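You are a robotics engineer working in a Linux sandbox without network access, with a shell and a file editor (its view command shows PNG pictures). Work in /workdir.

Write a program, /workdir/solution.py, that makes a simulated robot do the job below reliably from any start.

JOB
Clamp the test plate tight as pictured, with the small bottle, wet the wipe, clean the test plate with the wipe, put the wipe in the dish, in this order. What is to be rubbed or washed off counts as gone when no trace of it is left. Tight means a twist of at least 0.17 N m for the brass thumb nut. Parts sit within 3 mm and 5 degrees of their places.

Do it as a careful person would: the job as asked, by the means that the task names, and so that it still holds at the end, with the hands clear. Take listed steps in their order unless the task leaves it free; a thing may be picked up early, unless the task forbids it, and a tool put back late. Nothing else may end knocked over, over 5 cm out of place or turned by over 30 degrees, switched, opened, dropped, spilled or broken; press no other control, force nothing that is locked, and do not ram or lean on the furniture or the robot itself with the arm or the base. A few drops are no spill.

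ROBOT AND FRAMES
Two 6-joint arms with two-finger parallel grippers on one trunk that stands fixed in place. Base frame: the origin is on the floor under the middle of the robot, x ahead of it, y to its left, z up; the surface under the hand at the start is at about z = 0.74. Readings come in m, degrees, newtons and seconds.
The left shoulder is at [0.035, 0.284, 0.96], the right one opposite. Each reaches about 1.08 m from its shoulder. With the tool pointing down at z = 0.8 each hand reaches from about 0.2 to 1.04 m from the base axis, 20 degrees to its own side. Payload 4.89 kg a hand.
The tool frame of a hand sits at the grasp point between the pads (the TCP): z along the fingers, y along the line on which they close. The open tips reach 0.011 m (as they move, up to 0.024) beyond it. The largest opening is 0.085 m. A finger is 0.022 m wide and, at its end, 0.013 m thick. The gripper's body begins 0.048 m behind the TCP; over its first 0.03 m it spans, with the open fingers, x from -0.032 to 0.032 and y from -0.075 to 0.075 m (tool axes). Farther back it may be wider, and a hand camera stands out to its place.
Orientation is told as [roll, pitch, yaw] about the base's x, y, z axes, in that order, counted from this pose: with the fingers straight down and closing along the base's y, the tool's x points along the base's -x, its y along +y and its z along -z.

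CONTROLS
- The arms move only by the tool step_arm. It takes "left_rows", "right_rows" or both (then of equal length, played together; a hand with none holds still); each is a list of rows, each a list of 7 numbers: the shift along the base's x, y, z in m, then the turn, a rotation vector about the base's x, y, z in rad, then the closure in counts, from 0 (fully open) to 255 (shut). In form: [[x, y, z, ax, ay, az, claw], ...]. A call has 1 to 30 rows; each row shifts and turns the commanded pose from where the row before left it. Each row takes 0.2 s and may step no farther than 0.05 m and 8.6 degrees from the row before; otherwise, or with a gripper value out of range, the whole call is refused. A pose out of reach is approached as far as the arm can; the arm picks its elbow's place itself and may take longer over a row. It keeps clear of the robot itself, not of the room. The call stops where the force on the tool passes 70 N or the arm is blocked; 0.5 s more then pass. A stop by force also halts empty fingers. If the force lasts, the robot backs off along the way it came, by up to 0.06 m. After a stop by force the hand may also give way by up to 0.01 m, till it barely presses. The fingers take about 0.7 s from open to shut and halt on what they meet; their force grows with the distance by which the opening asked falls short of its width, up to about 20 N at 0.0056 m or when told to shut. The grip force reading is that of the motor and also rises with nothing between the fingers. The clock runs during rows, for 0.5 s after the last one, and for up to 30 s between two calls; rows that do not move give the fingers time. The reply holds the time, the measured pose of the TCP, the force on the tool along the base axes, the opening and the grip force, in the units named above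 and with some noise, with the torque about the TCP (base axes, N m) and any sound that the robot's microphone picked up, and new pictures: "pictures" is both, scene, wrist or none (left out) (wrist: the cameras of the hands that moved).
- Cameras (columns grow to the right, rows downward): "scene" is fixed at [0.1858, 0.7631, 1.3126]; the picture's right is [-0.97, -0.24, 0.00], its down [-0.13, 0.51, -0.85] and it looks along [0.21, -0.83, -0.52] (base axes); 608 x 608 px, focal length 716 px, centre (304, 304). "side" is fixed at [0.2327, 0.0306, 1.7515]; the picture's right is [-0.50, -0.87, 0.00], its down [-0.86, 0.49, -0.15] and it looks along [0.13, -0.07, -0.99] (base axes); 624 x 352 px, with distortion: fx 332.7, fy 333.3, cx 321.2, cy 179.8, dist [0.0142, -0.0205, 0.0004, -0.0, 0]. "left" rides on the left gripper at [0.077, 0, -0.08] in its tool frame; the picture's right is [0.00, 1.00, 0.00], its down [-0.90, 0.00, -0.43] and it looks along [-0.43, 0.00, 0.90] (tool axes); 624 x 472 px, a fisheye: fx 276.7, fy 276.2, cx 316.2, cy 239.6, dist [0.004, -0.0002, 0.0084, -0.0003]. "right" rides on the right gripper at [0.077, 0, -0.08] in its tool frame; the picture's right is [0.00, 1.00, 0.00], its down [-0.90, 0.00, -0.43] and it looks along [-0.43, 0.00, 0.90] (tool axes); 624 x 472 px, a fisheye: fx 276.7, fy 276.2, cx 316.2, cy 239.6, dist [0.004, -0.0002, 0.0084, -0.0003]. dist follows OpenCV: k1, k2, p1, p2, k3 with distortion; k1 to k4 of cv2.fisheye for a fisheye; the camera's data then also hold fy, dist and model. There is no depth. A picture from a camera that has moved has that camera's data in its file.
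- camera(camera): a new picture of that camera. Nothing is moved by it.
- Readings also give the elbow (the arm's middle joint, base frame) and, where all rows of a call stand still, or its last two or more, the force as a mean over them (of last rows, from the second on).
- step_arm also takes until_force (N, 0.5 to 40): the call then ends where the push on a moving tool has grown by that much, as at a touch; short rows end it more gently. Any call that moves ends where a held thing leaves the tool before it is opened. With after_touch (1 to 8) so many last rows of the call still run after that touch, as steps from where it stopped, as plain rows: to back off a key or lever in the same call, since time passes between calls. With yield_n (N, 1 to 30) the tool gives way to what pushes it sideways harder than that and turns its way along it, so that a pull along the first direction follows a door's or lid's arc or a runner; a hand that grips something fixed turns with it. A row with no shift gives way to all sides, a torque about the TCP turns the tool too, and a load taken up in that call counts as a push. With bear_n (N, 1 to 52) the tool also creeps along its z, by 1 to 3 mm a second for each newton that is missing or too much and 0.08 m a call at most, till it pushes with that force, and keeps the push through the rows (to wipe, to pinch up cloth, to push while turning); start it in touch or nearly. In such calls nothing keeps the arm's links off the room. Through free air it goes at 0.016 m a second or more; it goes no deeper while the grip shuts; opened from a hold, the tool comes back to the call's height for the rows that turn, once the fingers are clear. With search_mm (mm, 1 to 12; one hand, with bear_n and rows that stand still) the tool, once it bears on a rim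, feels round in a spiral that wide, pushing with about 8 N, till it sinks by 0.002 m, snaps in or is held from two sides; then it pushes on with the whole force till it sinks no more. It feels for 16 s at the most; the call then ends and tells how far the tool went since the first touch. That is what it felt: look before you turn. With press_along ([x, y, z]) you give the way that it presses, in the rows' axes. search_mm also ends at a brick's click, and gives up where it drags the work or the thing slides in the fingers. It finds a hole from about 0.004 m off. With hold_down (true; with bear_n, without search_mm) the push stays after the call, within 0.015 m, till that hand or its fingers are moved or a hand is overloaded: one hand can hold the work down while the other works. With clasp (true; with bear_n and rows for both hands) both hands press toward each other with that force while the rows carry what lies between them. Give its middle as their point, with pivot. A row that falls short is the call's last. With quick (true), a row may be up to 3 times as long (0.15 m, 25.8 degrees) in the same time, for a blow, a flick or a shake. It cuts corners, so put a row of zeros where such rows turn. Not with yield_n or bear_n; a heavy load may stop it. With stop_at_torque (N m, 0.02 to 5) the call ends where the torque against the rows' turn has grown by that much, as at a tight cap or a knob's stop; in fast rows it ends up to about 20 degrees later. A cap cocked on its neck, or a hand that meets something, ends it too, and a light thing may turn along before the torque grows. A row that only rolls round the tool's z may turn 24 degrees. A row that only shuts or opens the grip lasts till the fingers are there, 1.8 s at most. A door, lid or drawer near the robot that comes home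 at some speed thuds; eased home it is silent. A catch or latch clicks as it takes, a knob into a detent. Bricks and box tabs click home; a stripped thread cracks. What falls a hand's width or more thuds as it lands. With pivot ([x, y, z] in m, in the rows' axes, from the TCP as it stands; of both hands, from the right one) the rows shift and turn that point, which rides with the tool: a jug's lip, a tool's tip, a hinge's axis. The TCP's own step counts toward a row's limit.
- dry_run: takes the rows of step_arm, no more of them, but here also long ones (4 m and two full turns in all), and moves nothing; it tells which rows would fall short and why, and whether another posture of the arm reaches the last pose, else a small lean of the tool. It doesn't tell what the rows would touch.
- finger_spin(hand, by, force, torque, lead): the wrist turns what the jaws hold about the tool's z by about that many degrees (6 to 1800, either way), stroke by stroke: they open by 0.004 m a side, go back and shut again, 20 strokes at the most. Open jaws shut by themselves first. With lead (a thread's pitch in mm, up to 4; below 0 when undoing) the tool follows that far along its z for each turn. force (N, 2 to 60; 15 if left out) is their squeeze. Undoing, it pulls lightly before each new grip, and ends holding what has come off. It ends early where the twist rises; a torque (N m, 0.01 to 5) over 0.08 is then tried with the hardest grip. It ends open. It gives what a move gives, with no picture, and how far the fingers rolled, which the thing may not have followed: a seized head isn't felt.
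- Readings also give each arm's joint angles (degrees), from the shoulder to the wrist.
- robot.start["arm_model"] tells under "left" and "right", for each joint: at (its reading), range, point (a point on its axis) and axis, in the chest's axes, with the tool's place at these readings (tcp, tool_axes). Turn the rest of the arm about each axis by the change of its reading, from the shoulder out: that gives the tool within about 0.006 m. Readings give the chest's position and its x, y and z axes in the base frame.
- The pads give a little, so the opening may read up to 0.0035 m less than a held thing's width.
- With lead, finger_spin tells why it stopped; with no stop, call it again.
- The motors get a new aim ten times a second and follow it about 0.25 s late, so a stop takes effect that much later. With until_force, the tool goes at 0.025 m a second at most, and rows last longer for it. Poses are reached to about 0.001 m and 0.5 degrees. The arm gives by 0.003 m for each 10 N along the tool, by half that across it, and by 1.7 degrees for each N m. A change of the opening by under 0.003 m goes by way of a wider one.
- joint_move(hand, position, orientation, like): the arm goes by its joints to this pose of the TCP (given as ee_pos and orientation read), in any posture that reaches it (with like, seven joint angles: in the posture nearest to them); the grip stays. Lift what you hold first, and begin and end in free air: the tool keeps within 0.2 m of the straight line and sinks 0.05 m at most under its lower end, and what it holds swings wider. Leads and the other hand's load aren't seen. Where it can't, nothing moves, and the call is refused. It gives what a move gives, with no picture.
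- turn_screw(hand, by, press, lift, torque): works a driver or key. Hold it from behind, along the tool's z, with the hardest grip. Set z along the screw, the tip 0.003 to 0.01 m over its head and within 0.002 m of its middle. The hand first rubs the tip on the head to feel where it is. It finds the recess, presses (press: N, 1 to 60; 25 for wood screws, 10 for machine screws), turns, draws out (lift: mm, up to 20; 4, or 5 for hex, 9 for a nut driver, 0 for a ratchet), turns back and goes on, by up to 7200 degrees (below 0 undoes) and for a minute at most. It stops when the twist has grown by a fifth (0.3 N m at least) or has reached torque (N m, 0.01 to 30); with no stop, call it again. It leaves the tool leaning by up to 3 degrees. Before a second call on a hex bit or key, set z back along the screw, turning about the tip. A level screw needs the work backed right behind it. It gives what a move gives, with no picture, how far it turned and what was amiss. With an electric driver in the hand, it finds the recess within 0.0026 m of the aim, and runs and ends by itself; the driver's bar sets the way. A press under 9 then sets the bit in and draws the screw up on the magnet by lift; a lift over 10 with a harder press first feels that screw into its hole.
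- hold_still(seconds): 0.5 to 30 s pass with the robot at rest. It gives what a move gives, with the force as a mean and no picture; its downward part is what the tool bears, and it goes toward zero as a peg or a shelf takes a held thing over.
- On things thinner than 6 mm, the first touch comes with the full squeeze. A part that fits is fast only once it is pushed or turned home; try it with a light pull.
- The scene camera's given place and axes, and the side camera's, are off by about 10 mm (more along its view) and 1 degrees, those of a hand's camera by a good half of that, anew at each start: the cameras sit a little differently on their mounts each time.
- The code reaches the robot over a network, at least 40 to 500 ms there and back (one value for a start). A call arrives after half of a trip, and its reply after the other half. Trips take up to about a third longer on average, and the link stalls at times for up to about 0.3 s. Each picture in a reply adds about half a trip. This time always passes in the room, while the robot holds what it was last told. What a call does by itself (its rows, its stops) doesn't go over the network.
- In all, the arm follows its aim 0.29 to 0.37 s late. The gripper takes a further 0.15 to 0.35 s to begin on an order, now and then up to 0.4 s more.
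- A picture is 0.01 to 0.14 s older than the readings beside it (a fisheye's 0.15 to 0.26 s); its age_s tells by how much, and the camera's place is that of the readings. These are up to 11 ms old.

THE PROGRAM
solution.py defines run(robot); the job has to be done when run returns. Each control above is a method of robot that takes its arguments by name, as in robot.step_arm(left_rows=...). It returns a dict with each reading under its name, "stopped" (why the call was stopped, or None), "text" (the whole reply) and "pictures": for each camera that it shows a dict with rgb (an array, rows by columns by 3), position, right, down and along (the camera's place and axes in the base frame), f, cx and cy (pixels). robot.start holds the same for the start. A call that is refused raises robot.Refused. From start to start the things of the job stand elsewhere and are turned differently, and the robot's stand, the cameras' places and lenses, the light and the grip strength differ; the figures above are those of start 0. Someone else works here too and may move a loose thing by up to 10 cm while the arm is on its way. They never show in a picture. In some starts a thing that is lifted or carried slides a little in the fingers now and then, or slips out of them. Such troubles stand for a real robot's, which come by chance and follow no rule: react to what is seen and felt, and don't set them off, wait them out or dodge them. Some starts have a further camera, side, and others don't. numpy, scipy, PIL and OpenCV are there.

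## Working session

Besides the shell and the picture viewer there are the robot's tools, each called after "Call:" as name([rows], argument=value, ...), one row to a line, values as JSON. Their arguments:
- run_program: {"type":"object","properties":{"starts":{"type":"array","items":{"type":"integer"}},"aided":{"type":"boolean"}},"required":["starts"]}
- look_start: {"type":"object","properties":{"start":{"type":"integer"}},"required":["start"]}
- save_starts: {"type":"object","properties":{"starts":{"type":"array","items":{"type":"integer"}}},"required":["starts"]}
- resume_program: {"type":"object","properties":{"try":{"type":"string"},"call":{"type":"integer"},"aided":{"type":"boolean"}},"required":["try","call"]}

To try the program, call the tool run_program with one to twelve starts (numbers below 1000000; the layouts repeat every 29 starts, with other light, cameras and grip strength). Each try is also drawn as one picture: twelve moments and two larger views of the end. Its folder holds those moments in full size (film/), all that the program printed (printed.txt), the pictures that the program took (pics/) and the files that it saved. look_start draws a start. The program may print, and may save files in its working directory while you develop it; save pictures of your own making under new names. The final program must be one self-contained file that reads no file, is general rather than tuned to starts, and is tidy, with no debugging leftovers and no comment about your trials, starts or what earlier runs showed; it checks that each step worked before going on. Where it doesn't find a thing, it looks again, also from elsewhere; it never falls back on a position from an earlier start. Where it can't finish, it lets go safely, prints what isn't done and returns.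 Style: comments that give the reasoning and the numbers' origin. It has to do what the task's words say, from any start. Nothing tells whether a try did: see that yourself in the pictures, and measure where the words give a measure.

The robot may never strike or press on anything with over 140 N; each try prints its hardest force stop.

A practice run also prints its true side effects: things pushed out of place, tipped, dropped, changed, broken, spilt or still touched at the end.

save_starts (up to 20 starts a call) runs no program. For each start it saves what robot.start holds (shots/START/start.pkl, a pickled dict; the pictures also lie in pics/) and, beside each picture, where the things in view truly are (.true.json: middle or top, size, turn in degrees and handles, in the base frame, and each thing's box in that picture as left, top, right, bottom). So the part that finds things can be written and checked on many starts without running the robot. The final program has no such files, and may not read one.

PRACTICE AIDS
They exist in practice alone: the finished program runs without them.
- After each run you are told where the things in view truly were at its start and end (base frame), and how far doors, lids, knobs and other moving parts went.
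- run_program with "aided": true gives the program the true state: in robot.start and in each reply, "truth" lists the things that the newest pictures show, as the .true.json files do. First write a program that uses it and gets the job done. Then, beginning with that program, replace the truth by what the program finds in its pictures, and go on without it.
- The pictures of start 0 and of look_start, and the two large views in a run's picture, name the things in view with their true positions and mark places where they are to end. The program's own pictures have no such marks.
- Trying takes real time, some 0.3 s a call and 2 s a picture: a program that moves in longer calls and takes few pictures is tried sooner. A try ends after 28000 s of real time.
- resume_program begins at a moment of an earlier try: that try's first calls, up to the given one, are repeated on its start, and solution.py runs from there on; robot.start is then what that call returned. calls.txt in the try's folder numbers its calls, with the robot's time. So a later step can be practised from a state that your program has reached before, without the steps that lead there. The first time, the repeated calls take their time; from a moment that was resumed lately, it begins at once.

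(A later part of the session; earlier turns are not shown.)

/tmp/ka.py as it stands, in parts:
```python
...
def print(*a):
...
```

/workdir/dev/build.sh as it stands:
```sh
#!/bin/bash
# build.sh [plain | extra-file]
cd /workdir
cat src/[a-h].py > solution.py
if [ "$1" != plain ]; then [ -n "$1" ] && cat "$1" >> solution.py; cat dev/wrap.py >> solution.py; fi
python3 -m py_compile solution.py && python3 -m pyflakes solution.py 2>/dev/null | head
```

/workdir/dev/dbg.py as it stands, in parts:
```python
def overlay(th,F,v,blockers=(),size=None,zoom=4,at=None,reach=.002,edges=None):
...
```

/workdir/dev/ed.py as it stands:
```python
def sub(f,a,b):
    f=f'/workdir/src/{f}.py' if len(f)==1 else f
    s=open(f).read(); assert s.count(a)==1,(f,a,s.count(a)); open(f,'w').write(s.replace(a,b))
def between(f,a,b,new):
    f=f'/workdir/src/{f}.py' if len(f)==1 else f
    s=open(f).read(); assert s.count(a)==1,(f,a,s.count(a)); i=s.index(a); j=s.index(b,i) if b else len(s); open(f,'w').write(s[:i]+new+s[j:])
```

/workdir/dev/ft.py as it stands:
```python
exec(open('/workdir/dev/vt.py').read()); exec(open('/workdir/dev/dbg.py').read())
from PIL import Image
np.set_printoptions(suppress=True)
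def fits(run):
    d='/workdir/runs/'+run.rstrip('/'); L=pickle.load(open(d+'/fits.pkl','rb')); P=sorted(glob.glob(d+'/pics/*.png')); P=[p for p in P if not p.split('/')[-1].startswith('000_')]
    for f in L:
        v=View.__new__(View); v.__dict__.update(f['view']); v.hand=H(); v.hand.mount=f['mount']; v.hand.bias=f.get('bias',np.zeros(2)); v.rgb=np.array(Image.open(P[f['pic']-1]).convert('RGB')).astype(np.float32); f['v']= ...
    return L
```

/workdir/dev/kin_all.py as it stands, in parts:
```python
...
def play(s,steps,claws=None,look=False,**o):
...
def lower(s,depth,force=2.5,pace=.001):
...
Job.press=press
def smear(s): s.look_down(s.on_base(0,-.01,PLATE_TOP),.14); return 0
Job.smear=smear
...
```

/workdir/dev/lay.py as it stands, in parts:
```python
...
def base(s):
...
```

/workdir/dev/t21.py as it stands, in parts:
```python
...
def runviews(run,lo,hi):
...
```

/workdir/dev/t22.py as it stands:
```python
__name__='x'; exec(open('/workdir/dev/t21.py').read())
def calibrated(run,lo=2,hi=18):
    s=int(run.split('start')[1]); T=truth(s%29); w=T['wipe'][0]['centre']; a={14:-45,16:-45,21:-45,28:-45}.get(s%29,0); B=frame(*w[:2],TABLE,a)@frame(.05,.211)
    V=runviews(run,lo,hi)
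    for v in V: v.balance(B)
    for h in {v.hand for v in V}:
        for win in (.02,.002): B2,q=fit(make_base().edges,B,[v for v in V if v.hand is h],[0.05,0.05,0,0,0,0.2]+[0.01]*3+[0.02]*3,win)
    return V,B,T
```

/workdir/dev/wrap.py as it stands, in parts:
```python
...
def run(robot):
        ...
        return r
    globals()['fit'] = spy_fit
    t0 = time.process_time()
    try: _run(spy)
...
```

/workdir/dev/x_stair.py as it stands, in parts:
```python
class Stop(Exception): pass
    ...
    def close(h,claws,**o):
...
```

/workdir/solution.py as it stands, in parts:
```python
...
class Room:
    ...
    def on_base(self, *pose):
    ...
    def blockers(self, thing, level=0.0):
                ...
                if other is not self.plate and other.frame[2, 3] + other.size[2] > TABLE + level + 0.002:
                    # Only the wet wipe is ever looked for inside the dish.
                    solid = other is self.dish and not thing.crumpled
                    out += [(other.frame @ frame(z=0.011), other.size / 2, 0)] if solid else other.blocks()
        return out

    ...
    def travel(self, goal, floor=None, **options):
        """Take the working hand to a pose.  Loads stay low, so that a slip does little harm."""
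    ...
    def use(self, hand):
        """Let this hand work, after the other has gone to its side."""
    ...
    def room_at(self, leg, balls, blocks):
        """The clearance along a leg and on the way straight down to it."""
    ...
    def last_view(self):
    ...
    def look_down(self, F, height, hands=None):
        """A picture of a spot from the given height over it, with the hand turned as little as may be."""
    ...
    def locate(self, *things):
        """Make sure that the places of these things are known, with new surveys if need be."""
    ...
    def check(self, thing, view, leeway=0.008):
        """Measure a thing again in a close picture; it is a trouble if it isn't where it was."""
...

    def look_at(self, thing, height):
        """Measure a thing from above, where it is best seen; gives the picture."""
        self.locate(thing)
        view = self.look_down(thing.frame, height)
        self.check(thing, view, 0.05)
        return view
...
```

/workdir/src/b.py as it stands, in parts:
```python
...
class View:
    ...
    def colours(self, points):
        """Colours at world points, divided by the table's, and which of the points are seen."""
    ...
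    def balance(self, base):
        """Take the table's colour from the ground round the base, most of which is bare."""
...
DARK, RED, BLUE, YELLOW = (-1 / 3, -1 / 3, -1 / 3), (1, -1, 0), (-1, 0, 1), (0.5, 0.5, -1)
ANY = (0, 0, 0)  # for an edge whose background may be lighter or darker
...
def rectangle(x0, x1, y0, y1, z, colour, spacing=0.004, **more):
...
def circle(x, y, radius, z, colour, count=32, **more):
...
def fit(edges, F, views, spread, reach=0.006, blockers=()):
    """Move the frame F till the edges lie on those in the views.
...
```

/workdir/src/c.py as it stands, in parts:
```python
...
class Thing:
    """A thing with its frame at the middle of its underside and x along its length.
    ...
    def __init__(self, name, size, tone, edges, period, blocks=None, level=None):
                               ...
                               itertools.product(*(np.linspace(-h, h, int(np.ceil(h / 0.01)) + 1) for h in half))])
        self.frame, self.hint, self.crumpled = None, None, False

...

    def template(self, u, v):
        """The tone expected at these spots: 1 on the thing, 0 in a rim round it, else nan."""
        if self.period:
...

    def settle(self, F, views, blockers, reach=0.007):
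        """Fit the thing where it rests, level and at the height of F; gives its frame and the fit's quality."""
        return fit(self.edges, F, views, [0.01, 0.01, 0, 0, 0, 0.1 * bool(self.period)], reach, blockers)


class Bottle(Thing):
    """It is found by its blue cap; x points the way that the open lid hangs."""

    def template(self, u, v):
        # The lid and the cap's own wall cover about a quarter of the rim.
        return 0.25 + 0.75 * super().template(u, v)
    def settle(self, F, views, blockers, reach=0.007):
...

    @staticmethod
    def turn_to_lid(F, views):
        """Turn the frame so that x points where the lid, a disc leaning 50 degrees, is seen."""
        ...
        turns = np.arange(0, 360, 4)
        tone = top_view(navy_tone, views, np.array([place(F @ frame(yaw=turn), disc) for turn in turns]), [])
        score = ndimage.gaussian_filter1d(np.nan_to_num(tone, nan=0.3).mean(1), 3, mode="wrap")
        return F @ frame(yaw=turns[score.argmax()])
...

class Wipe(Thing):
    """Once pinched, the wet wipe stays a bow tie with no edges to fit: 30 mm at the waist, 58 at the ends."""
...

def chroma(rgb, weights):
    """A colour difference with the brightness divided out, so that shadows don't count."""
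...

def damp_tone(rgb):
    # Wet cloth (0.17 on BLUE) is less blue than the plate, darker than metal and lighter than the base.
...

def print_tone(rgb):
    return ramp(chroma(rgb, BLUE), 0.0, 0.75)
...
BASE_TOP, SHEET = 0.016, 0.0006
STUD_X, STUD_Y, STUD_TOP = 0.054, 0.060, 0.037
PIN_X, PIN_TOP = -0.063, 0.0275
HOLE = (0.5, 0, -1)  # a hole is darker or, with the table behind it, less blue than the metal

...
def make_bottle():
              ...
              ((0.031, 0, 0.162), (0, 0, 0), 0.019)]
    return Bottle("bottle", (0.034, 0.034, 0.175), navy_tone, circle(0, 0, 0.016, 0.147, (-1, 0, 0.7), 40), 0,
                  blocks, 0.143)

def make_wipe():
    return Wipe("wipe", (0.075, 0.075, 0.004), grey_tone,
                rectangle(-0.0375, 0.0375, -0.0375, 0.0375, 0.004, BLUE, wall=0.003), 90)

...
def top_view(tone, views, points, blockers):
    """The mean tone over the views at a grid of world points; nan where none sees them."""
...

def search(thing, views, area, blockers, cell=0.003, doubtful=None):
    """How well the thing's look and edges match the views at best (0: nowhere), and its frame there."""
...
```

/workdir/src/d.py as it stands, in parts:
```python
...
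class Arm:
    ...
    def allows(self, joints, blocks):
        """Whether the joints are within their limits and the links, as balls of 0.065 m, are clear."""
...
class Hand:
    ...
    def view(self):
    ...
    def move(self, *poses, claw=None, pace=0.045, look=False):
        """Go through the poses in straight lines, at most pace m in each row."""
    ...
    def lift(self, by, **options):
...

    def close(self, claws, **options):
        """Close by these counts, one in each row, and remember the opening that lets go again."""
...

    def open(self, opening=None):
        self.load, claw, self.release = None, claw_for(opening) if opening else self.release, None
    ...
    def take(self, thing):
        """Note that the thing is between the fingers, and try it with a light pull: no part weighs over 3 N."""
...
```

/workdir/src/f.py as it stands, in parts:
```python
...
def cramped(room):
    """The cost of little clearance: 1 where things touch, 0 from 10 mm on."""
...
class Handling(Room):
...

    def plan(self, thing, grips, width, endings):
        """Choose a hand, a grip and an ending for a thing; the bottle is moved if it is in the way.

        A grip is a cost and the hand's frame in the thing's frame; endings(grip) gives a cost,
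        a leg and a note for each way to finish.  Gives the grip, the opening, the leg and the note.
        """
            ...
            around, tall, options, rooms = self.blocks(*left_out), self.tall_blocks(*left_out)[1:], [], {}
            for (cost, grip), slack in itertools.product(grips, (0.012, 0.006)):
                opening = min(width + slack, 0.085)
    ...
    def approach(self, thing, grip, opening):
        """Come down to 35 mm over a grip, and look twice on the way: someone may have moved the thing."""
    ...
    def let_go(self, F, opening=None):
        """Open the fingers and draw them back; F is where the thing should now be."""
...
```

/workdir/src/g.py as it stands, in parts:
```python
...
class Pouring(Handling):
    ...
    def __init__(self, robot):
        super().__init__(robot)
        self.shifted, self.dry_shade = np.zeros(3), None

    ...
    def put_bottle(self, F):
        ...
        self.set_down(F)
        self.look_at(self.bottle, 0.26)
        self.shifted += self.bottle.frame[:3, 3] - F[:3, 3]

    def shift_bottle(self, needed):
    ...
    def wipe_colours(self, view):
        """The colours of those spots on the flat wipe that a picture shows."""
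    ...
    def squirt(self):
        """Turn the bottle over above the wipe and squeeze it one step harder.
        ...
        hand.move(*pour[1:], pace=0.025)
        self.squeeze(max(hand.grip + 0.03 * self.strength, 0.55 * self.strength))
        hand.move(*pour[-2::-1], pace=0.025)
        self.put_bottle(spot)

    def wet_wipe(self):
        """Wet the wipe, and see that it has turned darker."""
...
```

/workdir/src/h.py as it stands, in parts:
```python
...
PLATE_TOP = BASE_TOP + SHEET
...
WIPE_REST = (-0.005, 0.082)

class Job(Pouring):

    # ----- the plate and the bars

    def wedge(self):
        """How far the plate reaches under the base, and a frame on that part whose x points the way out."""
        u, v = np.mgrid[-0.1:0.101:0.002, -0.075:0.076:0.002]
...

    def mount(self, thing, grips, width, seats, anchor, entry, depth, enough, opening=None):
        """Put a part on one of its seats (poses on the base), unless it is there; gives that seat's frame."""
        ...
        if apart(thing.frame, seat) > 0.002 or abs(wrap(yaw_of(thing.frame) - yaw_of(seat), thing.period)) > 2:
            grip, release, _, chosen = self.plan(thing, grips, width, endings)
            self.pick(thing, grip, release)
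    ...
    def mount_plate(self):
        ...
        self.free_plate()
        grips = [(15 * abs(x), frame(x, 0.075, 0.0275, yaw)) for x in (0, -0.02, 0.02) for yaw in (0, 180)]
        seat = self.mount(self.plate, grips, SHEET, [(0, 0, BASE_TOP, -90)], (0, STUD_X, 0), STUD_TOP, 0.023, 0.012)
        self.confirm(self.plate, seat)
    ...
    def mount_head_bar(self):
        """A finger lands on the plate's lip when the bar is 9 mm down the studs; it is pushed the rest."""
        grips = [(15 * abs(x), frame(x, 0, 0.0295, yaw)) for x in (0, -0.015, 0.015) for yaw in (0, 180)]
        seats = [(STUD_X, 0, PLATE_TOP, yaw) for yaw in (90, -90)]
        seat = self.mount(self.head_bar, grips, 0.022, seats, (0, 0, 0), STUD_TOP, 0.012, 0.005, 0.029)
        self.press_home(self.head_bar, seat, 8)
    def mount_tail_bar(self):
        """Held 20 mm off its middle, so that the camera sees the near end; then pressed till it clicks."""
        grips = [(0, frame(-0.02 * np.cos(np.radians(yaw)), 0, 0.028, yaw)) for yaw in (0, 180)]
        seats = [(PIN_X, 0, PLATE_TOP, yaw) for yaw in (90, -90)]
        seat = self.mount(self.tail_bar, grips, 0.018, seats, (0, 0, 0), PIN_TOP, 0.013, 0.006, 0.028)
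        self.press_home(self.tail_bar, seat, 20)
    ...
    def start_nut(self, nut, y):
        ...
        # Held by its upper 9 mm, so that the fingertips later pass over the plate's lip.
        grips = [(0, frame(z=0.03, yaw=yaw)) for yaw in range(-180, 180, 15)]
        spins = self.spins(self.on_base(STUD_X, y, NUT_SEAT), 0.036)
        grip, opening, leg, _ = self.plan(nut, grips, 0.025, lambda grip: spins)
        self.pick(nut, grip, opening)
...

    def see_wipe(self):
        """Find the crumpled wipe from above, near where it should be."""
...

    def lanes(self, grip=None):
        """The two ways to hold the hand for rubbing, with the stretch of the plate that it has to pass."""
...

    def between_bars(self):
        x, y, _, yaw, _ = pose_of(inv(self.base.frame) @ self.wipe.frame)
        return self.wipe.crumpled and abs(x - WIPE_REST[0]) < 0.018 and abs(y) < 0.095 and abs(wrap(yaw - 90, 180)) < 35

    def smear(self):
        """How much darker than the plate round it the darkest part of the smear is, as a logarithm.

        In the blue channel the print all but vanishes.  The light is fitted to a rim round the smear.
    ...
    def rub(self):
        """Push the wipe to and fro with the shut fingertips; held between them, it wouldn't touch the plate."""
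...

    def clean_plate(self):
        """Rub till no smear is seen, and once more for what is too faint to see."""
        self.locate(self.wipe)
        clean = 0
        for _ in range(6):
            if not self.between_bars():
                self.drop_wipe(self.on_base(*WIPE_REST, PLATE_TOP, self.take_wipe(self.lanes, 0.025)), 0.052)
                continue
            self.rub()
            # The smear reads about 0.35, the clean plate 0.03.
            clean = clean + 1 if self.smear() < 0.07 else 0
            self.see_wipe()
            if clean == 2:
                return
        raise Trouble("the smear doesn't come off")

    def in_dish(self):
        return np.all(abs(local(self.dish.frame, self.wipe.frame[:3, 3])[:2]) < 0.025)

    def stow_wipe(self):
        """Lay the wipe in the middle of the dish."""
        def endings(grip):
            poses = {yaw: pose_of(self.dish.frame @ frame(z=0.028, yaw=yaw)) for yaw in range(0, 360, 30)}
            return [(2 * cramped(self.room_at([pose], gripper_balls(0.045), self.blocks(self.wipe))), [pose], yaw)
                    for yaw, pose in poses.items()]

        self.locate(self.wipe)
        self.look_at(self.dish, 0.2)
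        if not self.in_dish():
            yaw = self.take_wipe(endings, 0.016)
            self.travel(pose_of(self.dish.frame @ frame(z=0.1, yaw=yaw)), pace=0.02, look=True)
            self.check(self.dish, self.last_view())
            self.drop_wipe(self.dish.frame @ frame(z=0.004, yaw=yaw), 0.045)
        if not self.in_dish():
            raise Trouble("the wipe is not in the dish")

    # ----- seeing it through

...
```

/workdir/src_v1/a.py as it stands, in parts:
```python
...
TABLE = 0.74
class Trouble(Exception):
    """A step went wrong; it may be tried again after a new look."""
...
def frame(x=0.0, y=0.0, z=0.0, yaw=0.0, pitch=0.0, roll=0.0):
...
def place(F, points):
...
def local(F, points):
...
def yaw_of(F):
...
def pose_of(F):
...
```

```bash
cd /workdir; cat > /tmp/e.py <<'E'
exec(open('/workdir/dev/ed.py').read())
between('c','''    def template(self, u, v):
        # The lid and the cap''','    @staticmethod','''    def settle(self, F, views, blockers, reach=0.007):
        # From above the cap's top stands out; from aside, the foot of its wall.
        tops = circle(0, 0, 0.016, 0.147, CAP, 40)
        F, quality = max((fit(edges, F, views, [0.01, 0.01], reach, blockers) for edges in (self.edges, tops)),
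                         key=lambda result: result[1])
        # The lid is a blue disc of the same size, but only the cap has the white shoulder all round it.
        shoulder = top_view(grey_tone, views, place(F, circle(0, 0, 0.02, 0.123, ANY)[None, :, :3]), [])
        return self.turn_to_lid(F, views), quality * np.nan_to_num(shoulder, nan=0.8).mean() ** 2

''')
sub('c','''navy_tone, circle(0, 0, 0.016, 0.147, (-1, 0, 0.7), 40), 0,
                  blocks, 0.143)''','''navy_tone,
                  circle(0, 0, 0.016, 0.147, CAP, 40, wall=0.017), 0, blocks, 0.141)''')
sub('c','''HOLE = (0.5, 0, -1)''','''CAP = (-1, 0, 0.7)  # blue, and darker than the white shoulder
HOLE = (0.5, 0, -1)''')
E
python3 /tmp/e.py; cat > dev/t24.py <<'E'
exec(open('/workdir/dev/ft.py').read())
ims=[]
for run,call in (('040_start1',159),('040_start3',140)):
    for f in fits(run):
        if f['call']==call and f['by']=='settle':
            th=make_wipe(); print(f['out'][1], pose_of(f['out'][0]),[t for t in f['truth'] if t['name']=='wipe'])
            ims.append(overlay(th,f['out'][0],f['v'],size=(200,170),zoom=4,reach=.003))
            print(fit(th.edges,f['out'][0],[f['v']],[.01,.01,.01,0,0,.1],.004)[1],pose_of(fit(th.edges,f['out'][0],[f['v']],[.01,.01,.01,0,0,.1],.004)[0]))
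            break
Image.fromarray(np.hstack(ims)).save('pics/m.png')
E
python3 dev/t24.py
```

```text
0.3783783783783784 [ 0.4031158  -0.26003104  0.74        7.87980749 -0.        ] [{'name': 'wipe', 'centre': [0.402, -0.26, 0.742], 'corners': [[0.359, -0.228, 0.743], [0.37, -0.303, 0.743], [0.445, -0.292, 0.743], [0.434, -0.217, 0.743]], 'top_z': 0.743}]
0.972972972972973 [ 0.4017578  -0.25941218  0.74275086  8.15385469 -0.        ]
0.4864864864864865 [ 0.30270431 -0.25859557  0.74        7.8913209  -0.        ] [{'name': 'wipe', 'centre': [0.302, -0.26, 0.742], 'corners': [[0.259, -0.228, 0.743], [0.27, -0.303, 0.743], [0.345, -0.292, 0.743], [0.334, -0.217, 0.743]], 'top_z': 0.743}]
0.972972972972973 [ 0.30184018 -0.2597436   0.74258471  7.91100872 -0.        ]
```

View /workdir/pics/m.png

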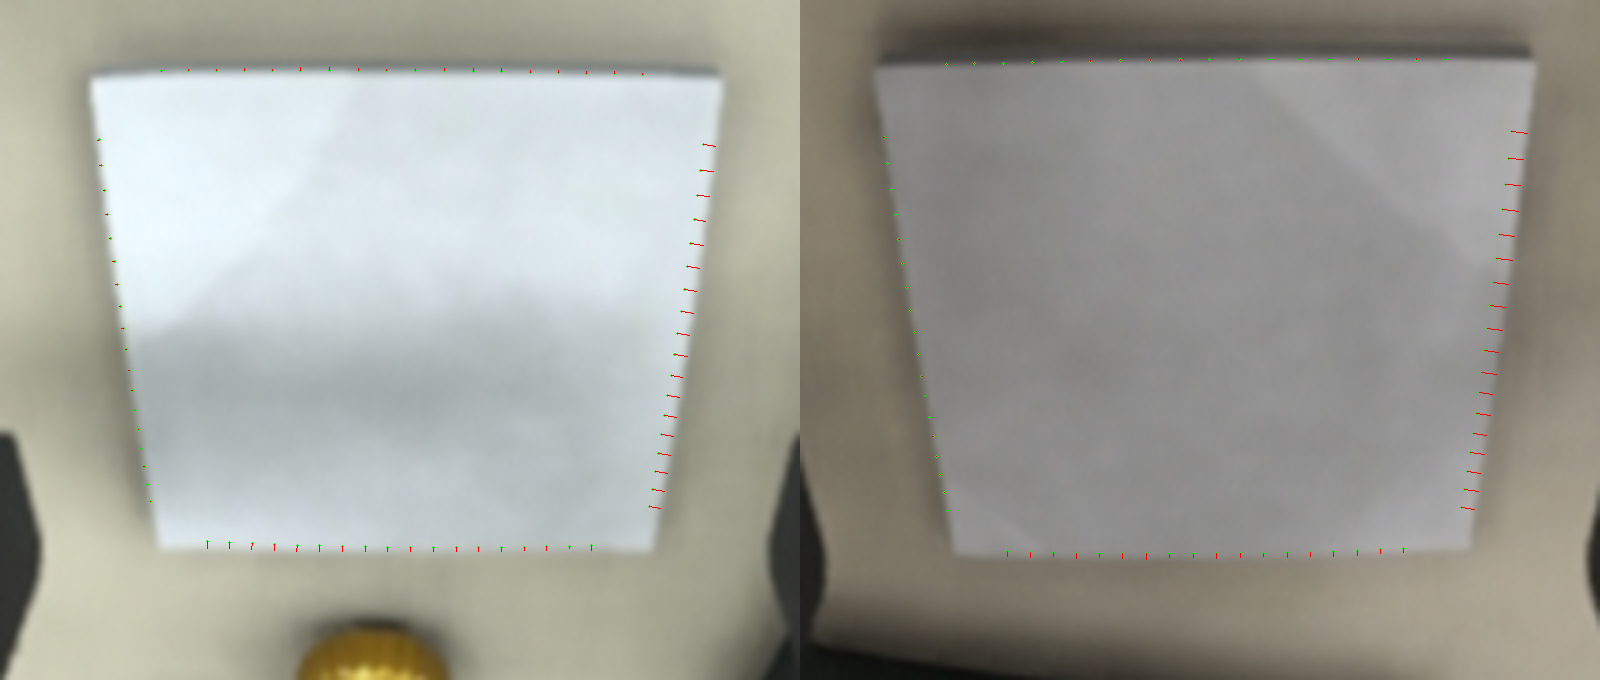

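```bash
cd /workdir; cat > dev/t25.py <<'E'
exec(open('/workdir/dev/t22.py').read())
ims=[]
for run,idx in (('033_start3',(75,76,82,83,84)),('040_start3',(29,31)),('040_start1',(71,))):
    V,B,T=calibrated(run); hs={}
    P=[p for p in sorted(glob.glob(f'/workdir/runs/{run}/pics/*.png')) if '/000_' not in p]
    side=lambda p:'left' if 'left' in p else 'right'
    for v,p in zip(V,P[2:18]): hs[side(p)]=v.hand
    for i in idx:
        if i>len(P): continue
        v=runviews(run,i-1,i)[0]; v.hand=hs[side(P[i-1])]; v.balance(B)
        x,y=np.mgrid[-.11:.3:.002,-.29:.2:.002]; rgb,seen=v.colours(place(B,np.stack([x,y,0*x+.018],-1)))
        c=chroma(rgb,BLUE); cm=cv2.applyColorMap(np.clip(c/.5*255,0,255).astype(np.uint8),cv2.COLORMAP_TURBO)[...,::-1]*seen[...,None]
        im=np.vstack([np.clip(rgb*150,0,255).astype(np.uint8),cm]); ims.append(im[:,::-1])
print(len(ims))
while len(ims)%4: ims.append(0*ims[0])
Image.fromarray(np.vstack([np.hstack(ims[i:i+4]) for i in range(0,len(ims),4)])).resize((245*4*3//2,410*len(ims)//4*3//2)).save('pics/m.png')
E
python3 dev/t25.py
```

```text
8
```

View /workdir/pics/m.png

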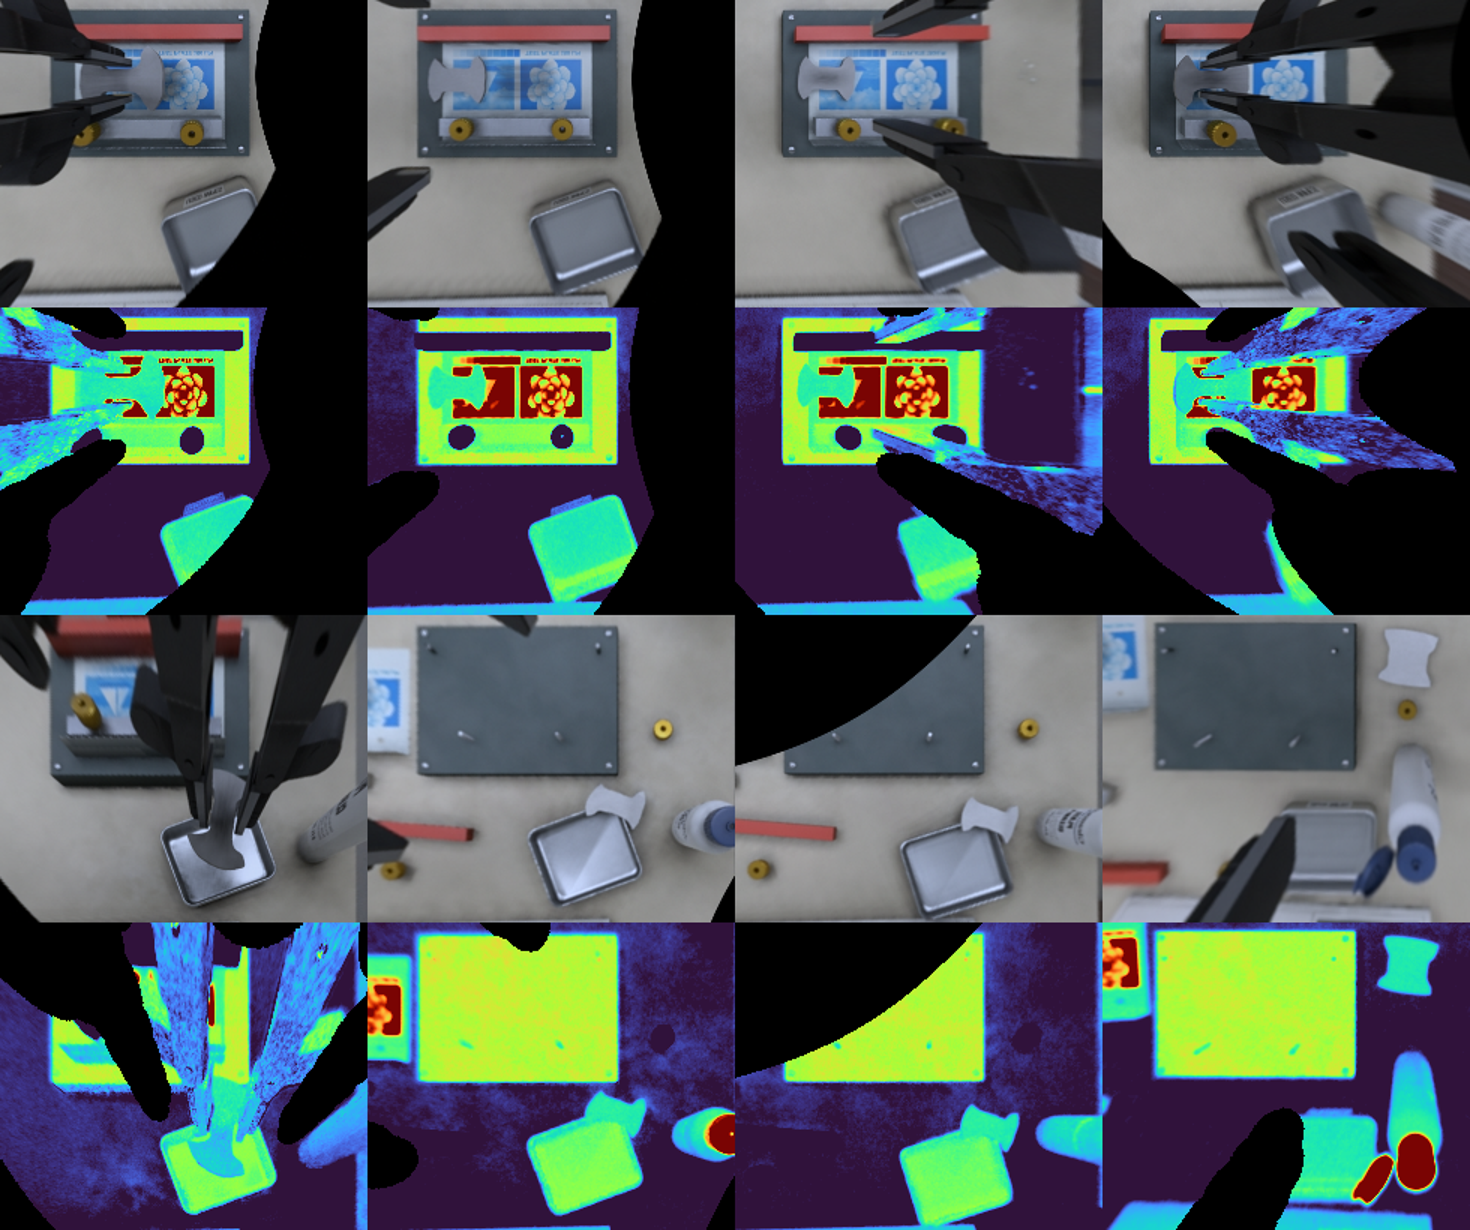

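```bash
cd /workdir; cat > /tmp/e.py <<'E'
exec(open('/workdir/dev/ed.py').read())
between('c','class Wipe(Thing):','def chroma','')
between('c','def damp_tone(rgb):','def print_tone','')
sub('c','self.frame, self.hint, self.crumpled = None, None, False','self.frame, self.hint = None, None')
sub('c','''    return Wipe("wipe", (0.075, 0.075, 0.004), grey_tone,
                rectangle(-0.0375, 0.0375, -0.0375, 0.0375, 0.004, BLUE, wall=0.003), 90)''','''    return Thing("wipe", (0.076, 0.076, 0.005), grey_tone,
                 rectangle(-0.038, 0.038, -0.038, 0.038, 0.005, BLUE, wall=0.003), 90)''')
sub('c','''def search(thing''','''def cloth_patches(rgb, ground, seen):
    """Masks of the patches of cloth colour in a top view (2 mm cells) where it differs from an earlier one.

    The colour alone won't do: metal has much the same.  The wipe covers 30 to 58 square cm.
    """
    rgb, ground = (ndimage.gaussian_filter(image, (1, 1, 0)) for image in (rgb, ground))
    mask = seen & (abs(rgb - ground).max(-1) > 0.04) & (abs(chroma(rgb, BLUE) - 0.19) < 0.1) & (rgb.mean(-1) > 0.55)
    mask = ndimage.binary_closing(ndimage.binary_opening(mask, iterations=2), iterations=4)
    labels, count = ndimage.label(ndimage.binary_fill_holes(mask))
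    return [labels == k + 1 for k in range(count) if 8 < (labels == k + 1).sum() * 0.04 < 80]


def search(thing''')
sub('e','''                    # Only the wet wipe is ever looked for inside the dish.
                    solid = other is self.dish and not thing.crumpled
                    out += [(other.frame @ frame(z=0.011), other.size / 2, 0)] if solid else other.blocks()
''','''                    out += [(other.frame @ frame(z=0.011), other.size / 2, 0)] if other is self.dish else other.blocks()
''')
sub('e','''    def look_at(self, thing, height):''','''    def look_at(self, thing, height, hands=None):''')
sub('e','''view = self.look_down(thing.frame, height)
        self.check(thing, view, 0.05)''','''view = self.look_down(thing.frame, height, hands)
        self.check(thing, view, 0.05)''')
between('d','    def close(self, claws, **options):','    def open(self','''    def close(self, claws, rises=None):
        """Close by these counts, one in each row, and remember the opening that lets go again."""
        self.release = self.claw
        self.play([[0, 0, rise, 0, 0, 0] for rise in rises or [0] * len(claws)], claws)

''')
# grips carry their width
sub('f','def plan(self, thing, grips, width, endings):','def plan(self, thing, grips, endings):')
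sub('f','''        A grip is a cost and the hand's frame in the thing's frame; endings(grip) gives a cost,
        a leg and a note for each way to finish.  Gives the grip, the opening, the leg and the note.''','''        A grip is a cost, the hand's frame in the thing's frame and the width there; endings(grip)
        gives a cost, a leg and a note for each way to finish.  Gives the grip, the opening, the
        leg and the note.''')
sub('f','for (cost, grip), slack in','for (cost, grip, width), slack in')
sub('h','def mount(self, thing, grips, width, seats,','def mount(self, thing, grips, seats,')
sub('h','self.plan(thing, grips, width, endings)','self.plan(thing, grips, endings)')
sub('h','frame(x, 0.075, 0.0275, yaw)) for','frame(x, 0.075, 0.0275, yaw), SHEET) for')
sub('h','self.mount(self.plate, grips, SHEET, [','self.mount(self.plate, grips, [')
sub('h','frame(x, 0, 0.0295, yaw)) for','frame(x, 0, 0.0295, yaw), 0.022) for')
sub('h','self.mount(self.head_bar, grips, 0.022, seats','self.mount(self.head_bar, grips, seats')
sub('h','0, 0.028, yaw)) for yaw','0, 0.028, yaw), 0.018) for yaw')
sub('h','self.mount(self.tail_bar, grips, 0.018, seats','self.mount(self.tail_bar, grips, seats')
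sub('h','frame(z=0.03, yaw=yaw)) for','frame(z=0.03, yaw=yaw), 0.025) for')
sub('h','self.plan(nut, grips, 0.025, lambda','self.plan(nut, grips, lambda')
sub('g','self.shifted, self.dry_shade = np.zeros(3), None','self.shifted, self.dry, self.squirts = np.zeros(3), None, 0')
sub('g','''0.55 * self.strength))
        hand.move(*pour[-2''','''0.55 * self.strength))
        self.squirts += 1
        hand.move(*pour[-2''')
between('g','    def wet_wipe(self):',None,'''    def wipe_shade(self, hands=None):
        """How bright the darker part of the wipe is, compared with the table."""
        shades = self.wipe_colours(self.look_at(self.wipe, 0.22, hands)).mean(1)
        print("DBG shades from above", self.hand.side, np.percentile(shades, [10, 25, 50, 75, 90]).round(2))
        return np.percentile(shades, 25)

    def wet_wipe(self):
        """Wet the wipe, and see with the same camera that it has turned darker; soaked, it is so by 30 %."""
        self.dry = self.dry or (self.wipe_shade(), self.hand)
        while not self.squirts or self.wipe_shade([self.dry[1]]) > 0.95 * self.dry[0]:
            if self.squirts == 3:
                raise Trouble("the wipe stays dry")
            self.squirt()
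''')
sub('g','''        self.look_at(self.bottle, 0.26)
        over_wipe''','''        self.look_at(self.bottle, 0.26)
        self.look_at(self.wipe, 0.22)
        over_wipe''')
between('h','    def see_wipe(self):','    def lanes(self','''    def post_lookouts(self):
        """Keep top views of the work place from two poses, with bare table where the flat wipe lies."""
        x, y = np.mgrid[-0.11:0.32:0.002, -0.29:0.25:0.002]
        self.spots, self.lookouts = place(self.base.frame, np.stack([x, y, 0 * x + 0.018], -1)), []
        places = [self.wipe.frame[:2, 3], self.on_base(*WIPE_REST)[:2, 3], self.dish.frame[:2, 3]]
        for middle, height in ((np.mean(places, 0), 0.33), (np.mean(places[1:], 0), 0.27)):
            ground, _ = self.look_down(frame(*middle, TABLE), height, [self.hand]).colours(self.spots)
            ground[np.all(abs(local(self.wipe.frame, self.spots)[..., :2]) < 0.052, -1)] = 1
            self.lookouts.append((self.hand, self.hand.pose, ground))

    def see_wipe(self):
        """Once pinched, the wipe has no edges to fit; it is then found as a change in a lookout's view."""
        wipe = self.wipe
        if wipe in self.things:
            return self.locate(wipe)
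        near = (wipe.hint if wipe.frame is None else wipe.frame)[:3, 3]
        for hand, pose, ground in self.lookouts:
            self.use(hand)
            self.travel(pose, claw=0, look=True)
            rgb, seen = self.last_view().colours(self.spots)
            patches = cloth_patches(rgb, ground, seen)
            DBG_save(rgb, ground, seen, patches)
            if patches:
                patch = min(patches, key=lambda p: np.linalg.norm(self.spots[p].mean(0) - near) - 1e-4 * p.sum())
                elsewhere = ~ndimage.binary_dilation(patch, iterations=12)
                ground[elsewhere], self.patch = rgb[elsewhere], self.spots[patch]
                wipe.frame = frame(*self.patch.mean(0)[:2], TABLE, yaw_of(self.base.frame))
                print("DBG wipe", pose_of(wipe.frame).round(4), [p.sum() * 0.04 for p in patches])
                return
        raise Trouble("the wipe is not to be seen")

    def wipe_grips(self):
        """Grips on the crumpled wipe: where it is narrow, and as low as what lies under it allows."""
        grips, blocks = [], self.blocks()
        for yaw, x in itertools.product(range(0, 360, 30), (0, -0.018, 0.018)):
            u, v, _ = local(self.wipe.frame @ frame(yaw=yaw), self.patch).T
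            if (abs(u - x) < 0.014).sum() > 50:
                low, high = np.percentile(v[abs(u - x) < 0.014], (1, 99))
                width, grip = np.clip(high - low, 0.03, 0.073), frame(yaw=yaw) @ frame(x, (low + high) / 2)
                closing = np.concatenate([carried(self.wipe.frame @ grip @ frame(z=tip_depth(o)), gripper_balls(o))
                                          for o in np.linspace(0, width + 0.012, 5)])
                levels = (z for z in np.arange(0, 0.06, 0.002) if gap(closing + [0, 0, z, 0], blocks) > -0.0015)
                grips += [(20 * width + 30 * z + 20 * abs(x), grip @ frame(z=z + tip_depth(width + 0.012)), width)
                          for z in itertools.islice(levels, 1)]
        return grips

    def take_wipe(self, endings):
        """Gather the wipe from its edges and lift it; gives the note of the ending that was chosen."""
        wipe, flat = self.wipe, self.wipe in self.things
        grips = [(0, frame(z=tip_depth(0.085) + 0.001, yaw=yaw), 0.079) for yaw in range(0, 360, 90)]
        grip, opening, _, note = self.plan(wipe, grips if flat else self.wipe_grips(), endings)
        hand = self.hand
        if flat:
            self.post_lookouts()
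            self.approach(wipe, grip, opening)
            self.things.remove(wipe)
        self.travel(raised(pose_of(wipe.frame @ grip), 0.02), claw=claw_for(opening))
        if not hand.lower(0.025, force=2):
            hand.lift(0.006)
        # A change under 3 mm would go by way of a wider opening.  The fingertips swing down as they
        # close; the hand rises by as much, but two rows later, so that they never lift off.
        waist = 0.025 if flat else 0.016
        openings = np.linspace(opening, waist, int((opening - waist) / 0.0035) + 1)
        hand.close([*np.repeat([claw_for(o) for o in openings[1:]], 2), *[claw_for(waist)] * 2],
                   [0, 0, *np.repeat(np.diff(tip_depth(openings)) / 2, 2)])
        print("DBG gathered", hand.opening, hand.grip, hand.reply[hand.side + "_ft_force"])
        wipe.frame = frame(*place(hand.frame, [0, 0, -tip_depth(waist)]), yaw_of(hand.frame))
        hand.take(wipe)
        hand.lift(0.025, pace=0.008)
        print("DBG pinch", hand.opening, hand.grip)
        # Bunched cloth pushes back with 2 to 8 N; empty fingers read under 0.6.
        if hand.grip < 0.8:
            hand.open()
            raise Trouble("the fingers have missed the wipe")
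        return note

    def drop_wipe(self, F, opening):
        """Lower the fingertips to the ground at F and let the wipe go there."""
        self.travel(pose_of(F @ frame(z=0.04)), pace=0.02)
        self.hand.lower(0.025, force=2)
        self.hand.lift(0.0015)
        self.let_go(F, opening)

''')
between('h','    def between_bars(self):','    def smear','''    def between_bars(self):
        if self.wipe in self.things:
            return False
        x, y, _ = local(self.base.frame, self.patch).T
        return np.percentile(x, 3) > PIN_X + 0.007 and np.percentile(x, 97) < STUD_X - 0.008 and abs(y.mean()) < 0.105

''')
between('h','    def clean_plate(self):','    # ----- seeing it through','''    def clean_plate(self):
        """Rub till no smear is seen, and once more for what is too faint to see."""
        clean = 0
        for _ in range(6):
            self.see_wipe()
            if self.between_bars():
                self.rub()
                # The smear reads about 0.35, the clean plate 0.03.
                clean = clean + 1 if self.smear() < 0.07 else 0
            else:
                self.drop_wipe(self.on_base(*WIPE_REST, PLATE_TOP, self.take_wipe(self.lanes)), 0.052)
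            if clean == 2:
                return
        raise Trouble("the smear doesn't come off")

    def in_dish(self):
        self.see_wipe()
        return np.all(abs(local(self.dish.frame, self.wipe.frame[:3, 3])[:2]) < 0.025)

    def stow_wipe(self):
        """Lay the wipe in the middle of the dish."""
        def endings(grip):
            poses = {yaw: pose_of(self.dish.frame @ frame(z=0.028, yaw=yaw)) for yaw in range(0, 360, 30)}
            return [(2 * cramped(self.room_at([pose], gripper_balls(0.045), self.blocks())), [pose], yaw)
                    for yaw, pose in poses.items()]

        self.look_at(self.dish, 0.2)
        if not self.in_dish():
            yaw = self.take_wipe(endings)
            self.travel(pose_of(self.dish.frame @ frame(z=0.1, yaw=yaw)), pace=0.02, look=True)
            self.check(self.dish, self.last_view())
            self.drop_wipe(self.dish.frame @ frame(z=0.004, yaw=yaw), 0.045)
            if not self.in_dish():
                raise Trouble("the wipe is not in the dish")

''')
sub('h','''class Job(Pouring):
''','''class Job(Pouring):

    def __init__(self, robot):
        super().__init__(robot)
        self.lookouts, self.spots, self.patch = [], None, None
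''')
sub('dev/wrap.py','''    t0 = time.process_time()''','''    def DBG_save(rgb, ground, seen, patches):
        m = np.zeros(rgb.shape[:2], np.uint8)
        for p in patches: m[p] = 1
        im = np.clip(rgb * 150, 0, 255).astype(np.uint8); im[(m - cv2.erode(m, np.ones((3, 3), np.uint8))) > 0] = (255, 0, 255)
        cv2.imwrite(f'patch_{spy.n}.png', np.hstack([im, np.clip(abs(rgb - ground) * 1000, 0, 255).astype(np.uint8) * seen[..., None]])[..., ::-1])
    globals()['DBG_save'] = DBG_save
    t0 = time.process_time()''')
E
python3 /tmp/e.py; dev/build.sh; cat dev/kin_all.py
```

```text
# whole job on a kinematic stand-in: python3 dev/kin_all.py 0 1 2 ...
exec(open('/workdir/dev/sim.py').read())
import builtins,traceback
LOG=[]
def print(*a):
    s=' '.join(map(str,a))
    if VERB or not s.startswith('DBG') or 'refused' in s or 'plan bottle' in s and 0: LOG.append(s)
VERB='-v' in sys.argv
def play(s,steps,claws=None,look=False,**o):
    if claws: s.claw=claws[-1]
    s.opening=max(np.interp(s.claw,[0,100,150,200,255],[.085,.052,.035,.018,0]),WIDTH.get(s.load.name,0) if s.load else 0); s.grip=9 if s.claw>110 else 0
    if s.claw==116: s.opening=.0487
    for st in steps:
        s.aim=stepped(s.aim,np.array(st,float)); j=s.arm.solve(pose_of(s.aim),s.joints)
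        if j is None: raise Trouble('sim: unreachable %s'%pose_of(s.aim).round(3))
        s.joints=j; d=np.degrees(j)
        if np.any(d<s.arm.limits[:,0]-4) or np.any(d>s.arm.limits[:,1]+4): LOG.append(f'  limit {s.side} {d.round()} {sys._getframe(2).f_code.co_name}')
        s.frame=s.aim.copy()
        if s.load is not JOB.bottle and s.claw!=116:
            g=gap(carried(s.frame,s.balls()),JOB.bottle.blocks()+JOB.furniture())
            if g<0.002: LOG.append(f'  close to tall {g:.3f} {sys._getframe(2).f_code.co_name}')
    CNT[0]+=len(steps)
    return False
WIDTH={'bottle':.0487,'nut':.025,'silver bar':.022,'red bar':.018}
def lower(s,depth,force=2.5,pace=.001):
    if force==4: s.play([[0,0,-depth,0,0,0]]); return False
    z=s.frame[2,3]-tip_depth(s.opening)
    if s.load and not s.load.crumpled: z=(s.frame@s.hold)[2,3]
    x,y,_=local(JOB.base.frame,s.frame[:3,3]); floor=TABLE+(PLATE_TOP if abs(x)<.1 and abs(y)<.135 else 0)
    s.play([[0,0,-min(depth,z-floor),0,0,0]]); return True
Hand.play=play; Hand.lower=lower; Hand.note0=Hand.note
Job.last_view=lambda s:None; Job.check=lambda s,*a:None; Job.measure_hold=lambda s:None; Job.see_cap=lambda s:None; Job.find=lambda s,*a:None
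turn_to_lid=lambda F,v:F
def shades(s,v): s.k=getattr(s,'k',0)+1; return np.ones(3)*(1 if s.k<3 else .6)
Job.wipe_shades=shades
def press(s,F,f): s.travel(raised(pose_of(F),.044),claw=255); return 0
Job.press=press
def smear(s): s.look_down(s.on_base(0,-.01,PLATE_TOP),.14); return 0
Job.smear=smear
def see_nut(s,nut,stud,v): nut.frame=stud.copy()
Job.see_nut=see_nut
Job.free_plate0=Job.free_plate
def chk(s,thing,*a):
    if thing is s.plate and s.wedge()[0]>0: s.plate.frame[:3,3]+=s.wedge()[1][:3,0]*.01
Job.check=chk
def spin(s,**k):
    h=JOB.hand; return {'stopped':'torque asked'}
Fake.finger_spin=spin
def note(s,r):
    if 'stopped' in r and len(r)==1: s.reply=r; s.opening=.037
    else: s.note0(r); s.reply={**r,'left_ft_force':0,'right_ft_force':0}
Hand.note=note
_spin=Fake.finger_spin
shift0=Job.shift_bottle
def shift(s,n): shift0(s,n); LOG.append(f'  shifted bottle {(s.shifted*1e3).round()}')
Job.shift_bottle=shift
for n in [int(a) for a in sys.argv[1:] if a!='-v']:
    JOB=job=fake_job(n); LOG.clear(); CNT=[0]; t0=time.time(); out=[]
    for h in job.hands: put(h,np.array([.38,.55*h.sign,1.15,0,0]))
    for name,step in (('plate',job.mount_plate),('head',job.mount_head_bar),('nutL',lambda:job.fasten(STUD_Y)),('nutR',lambda:job.fasten(-STUD_Y)),('tail',job.mount_tail_bar),('wet',job.wet_wipe),('clean',job.clean_plate),('stow',job.stow_wipe),('back',job.return_bottle),('park',job.park)):
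        t=time.time()
        for h in job.hands: h.reply.update(left_ft_force=0,right_ft_force=0)
        try: ok=job.persist(step,3)
        except Exception: LOG.append(traceback.format_exc()); ok=False
        out.append(f'{name}:{job.hand.side[0]}{"" if ok else " FAIL"}{time.time()-t:.0f}')
        if not ok: break
    builtins.print(n,' '.join(out),'rows',CNT[0],'shift',(job.shifted[:2]*1e3).round(),flush=True)
    seen=set()
    for l in LOG:
        k=l.split()[0]+l.split()[-1]
        if VERB or k not in seen: builtins.print('    ',l[:1500]); seen.add(k)
```

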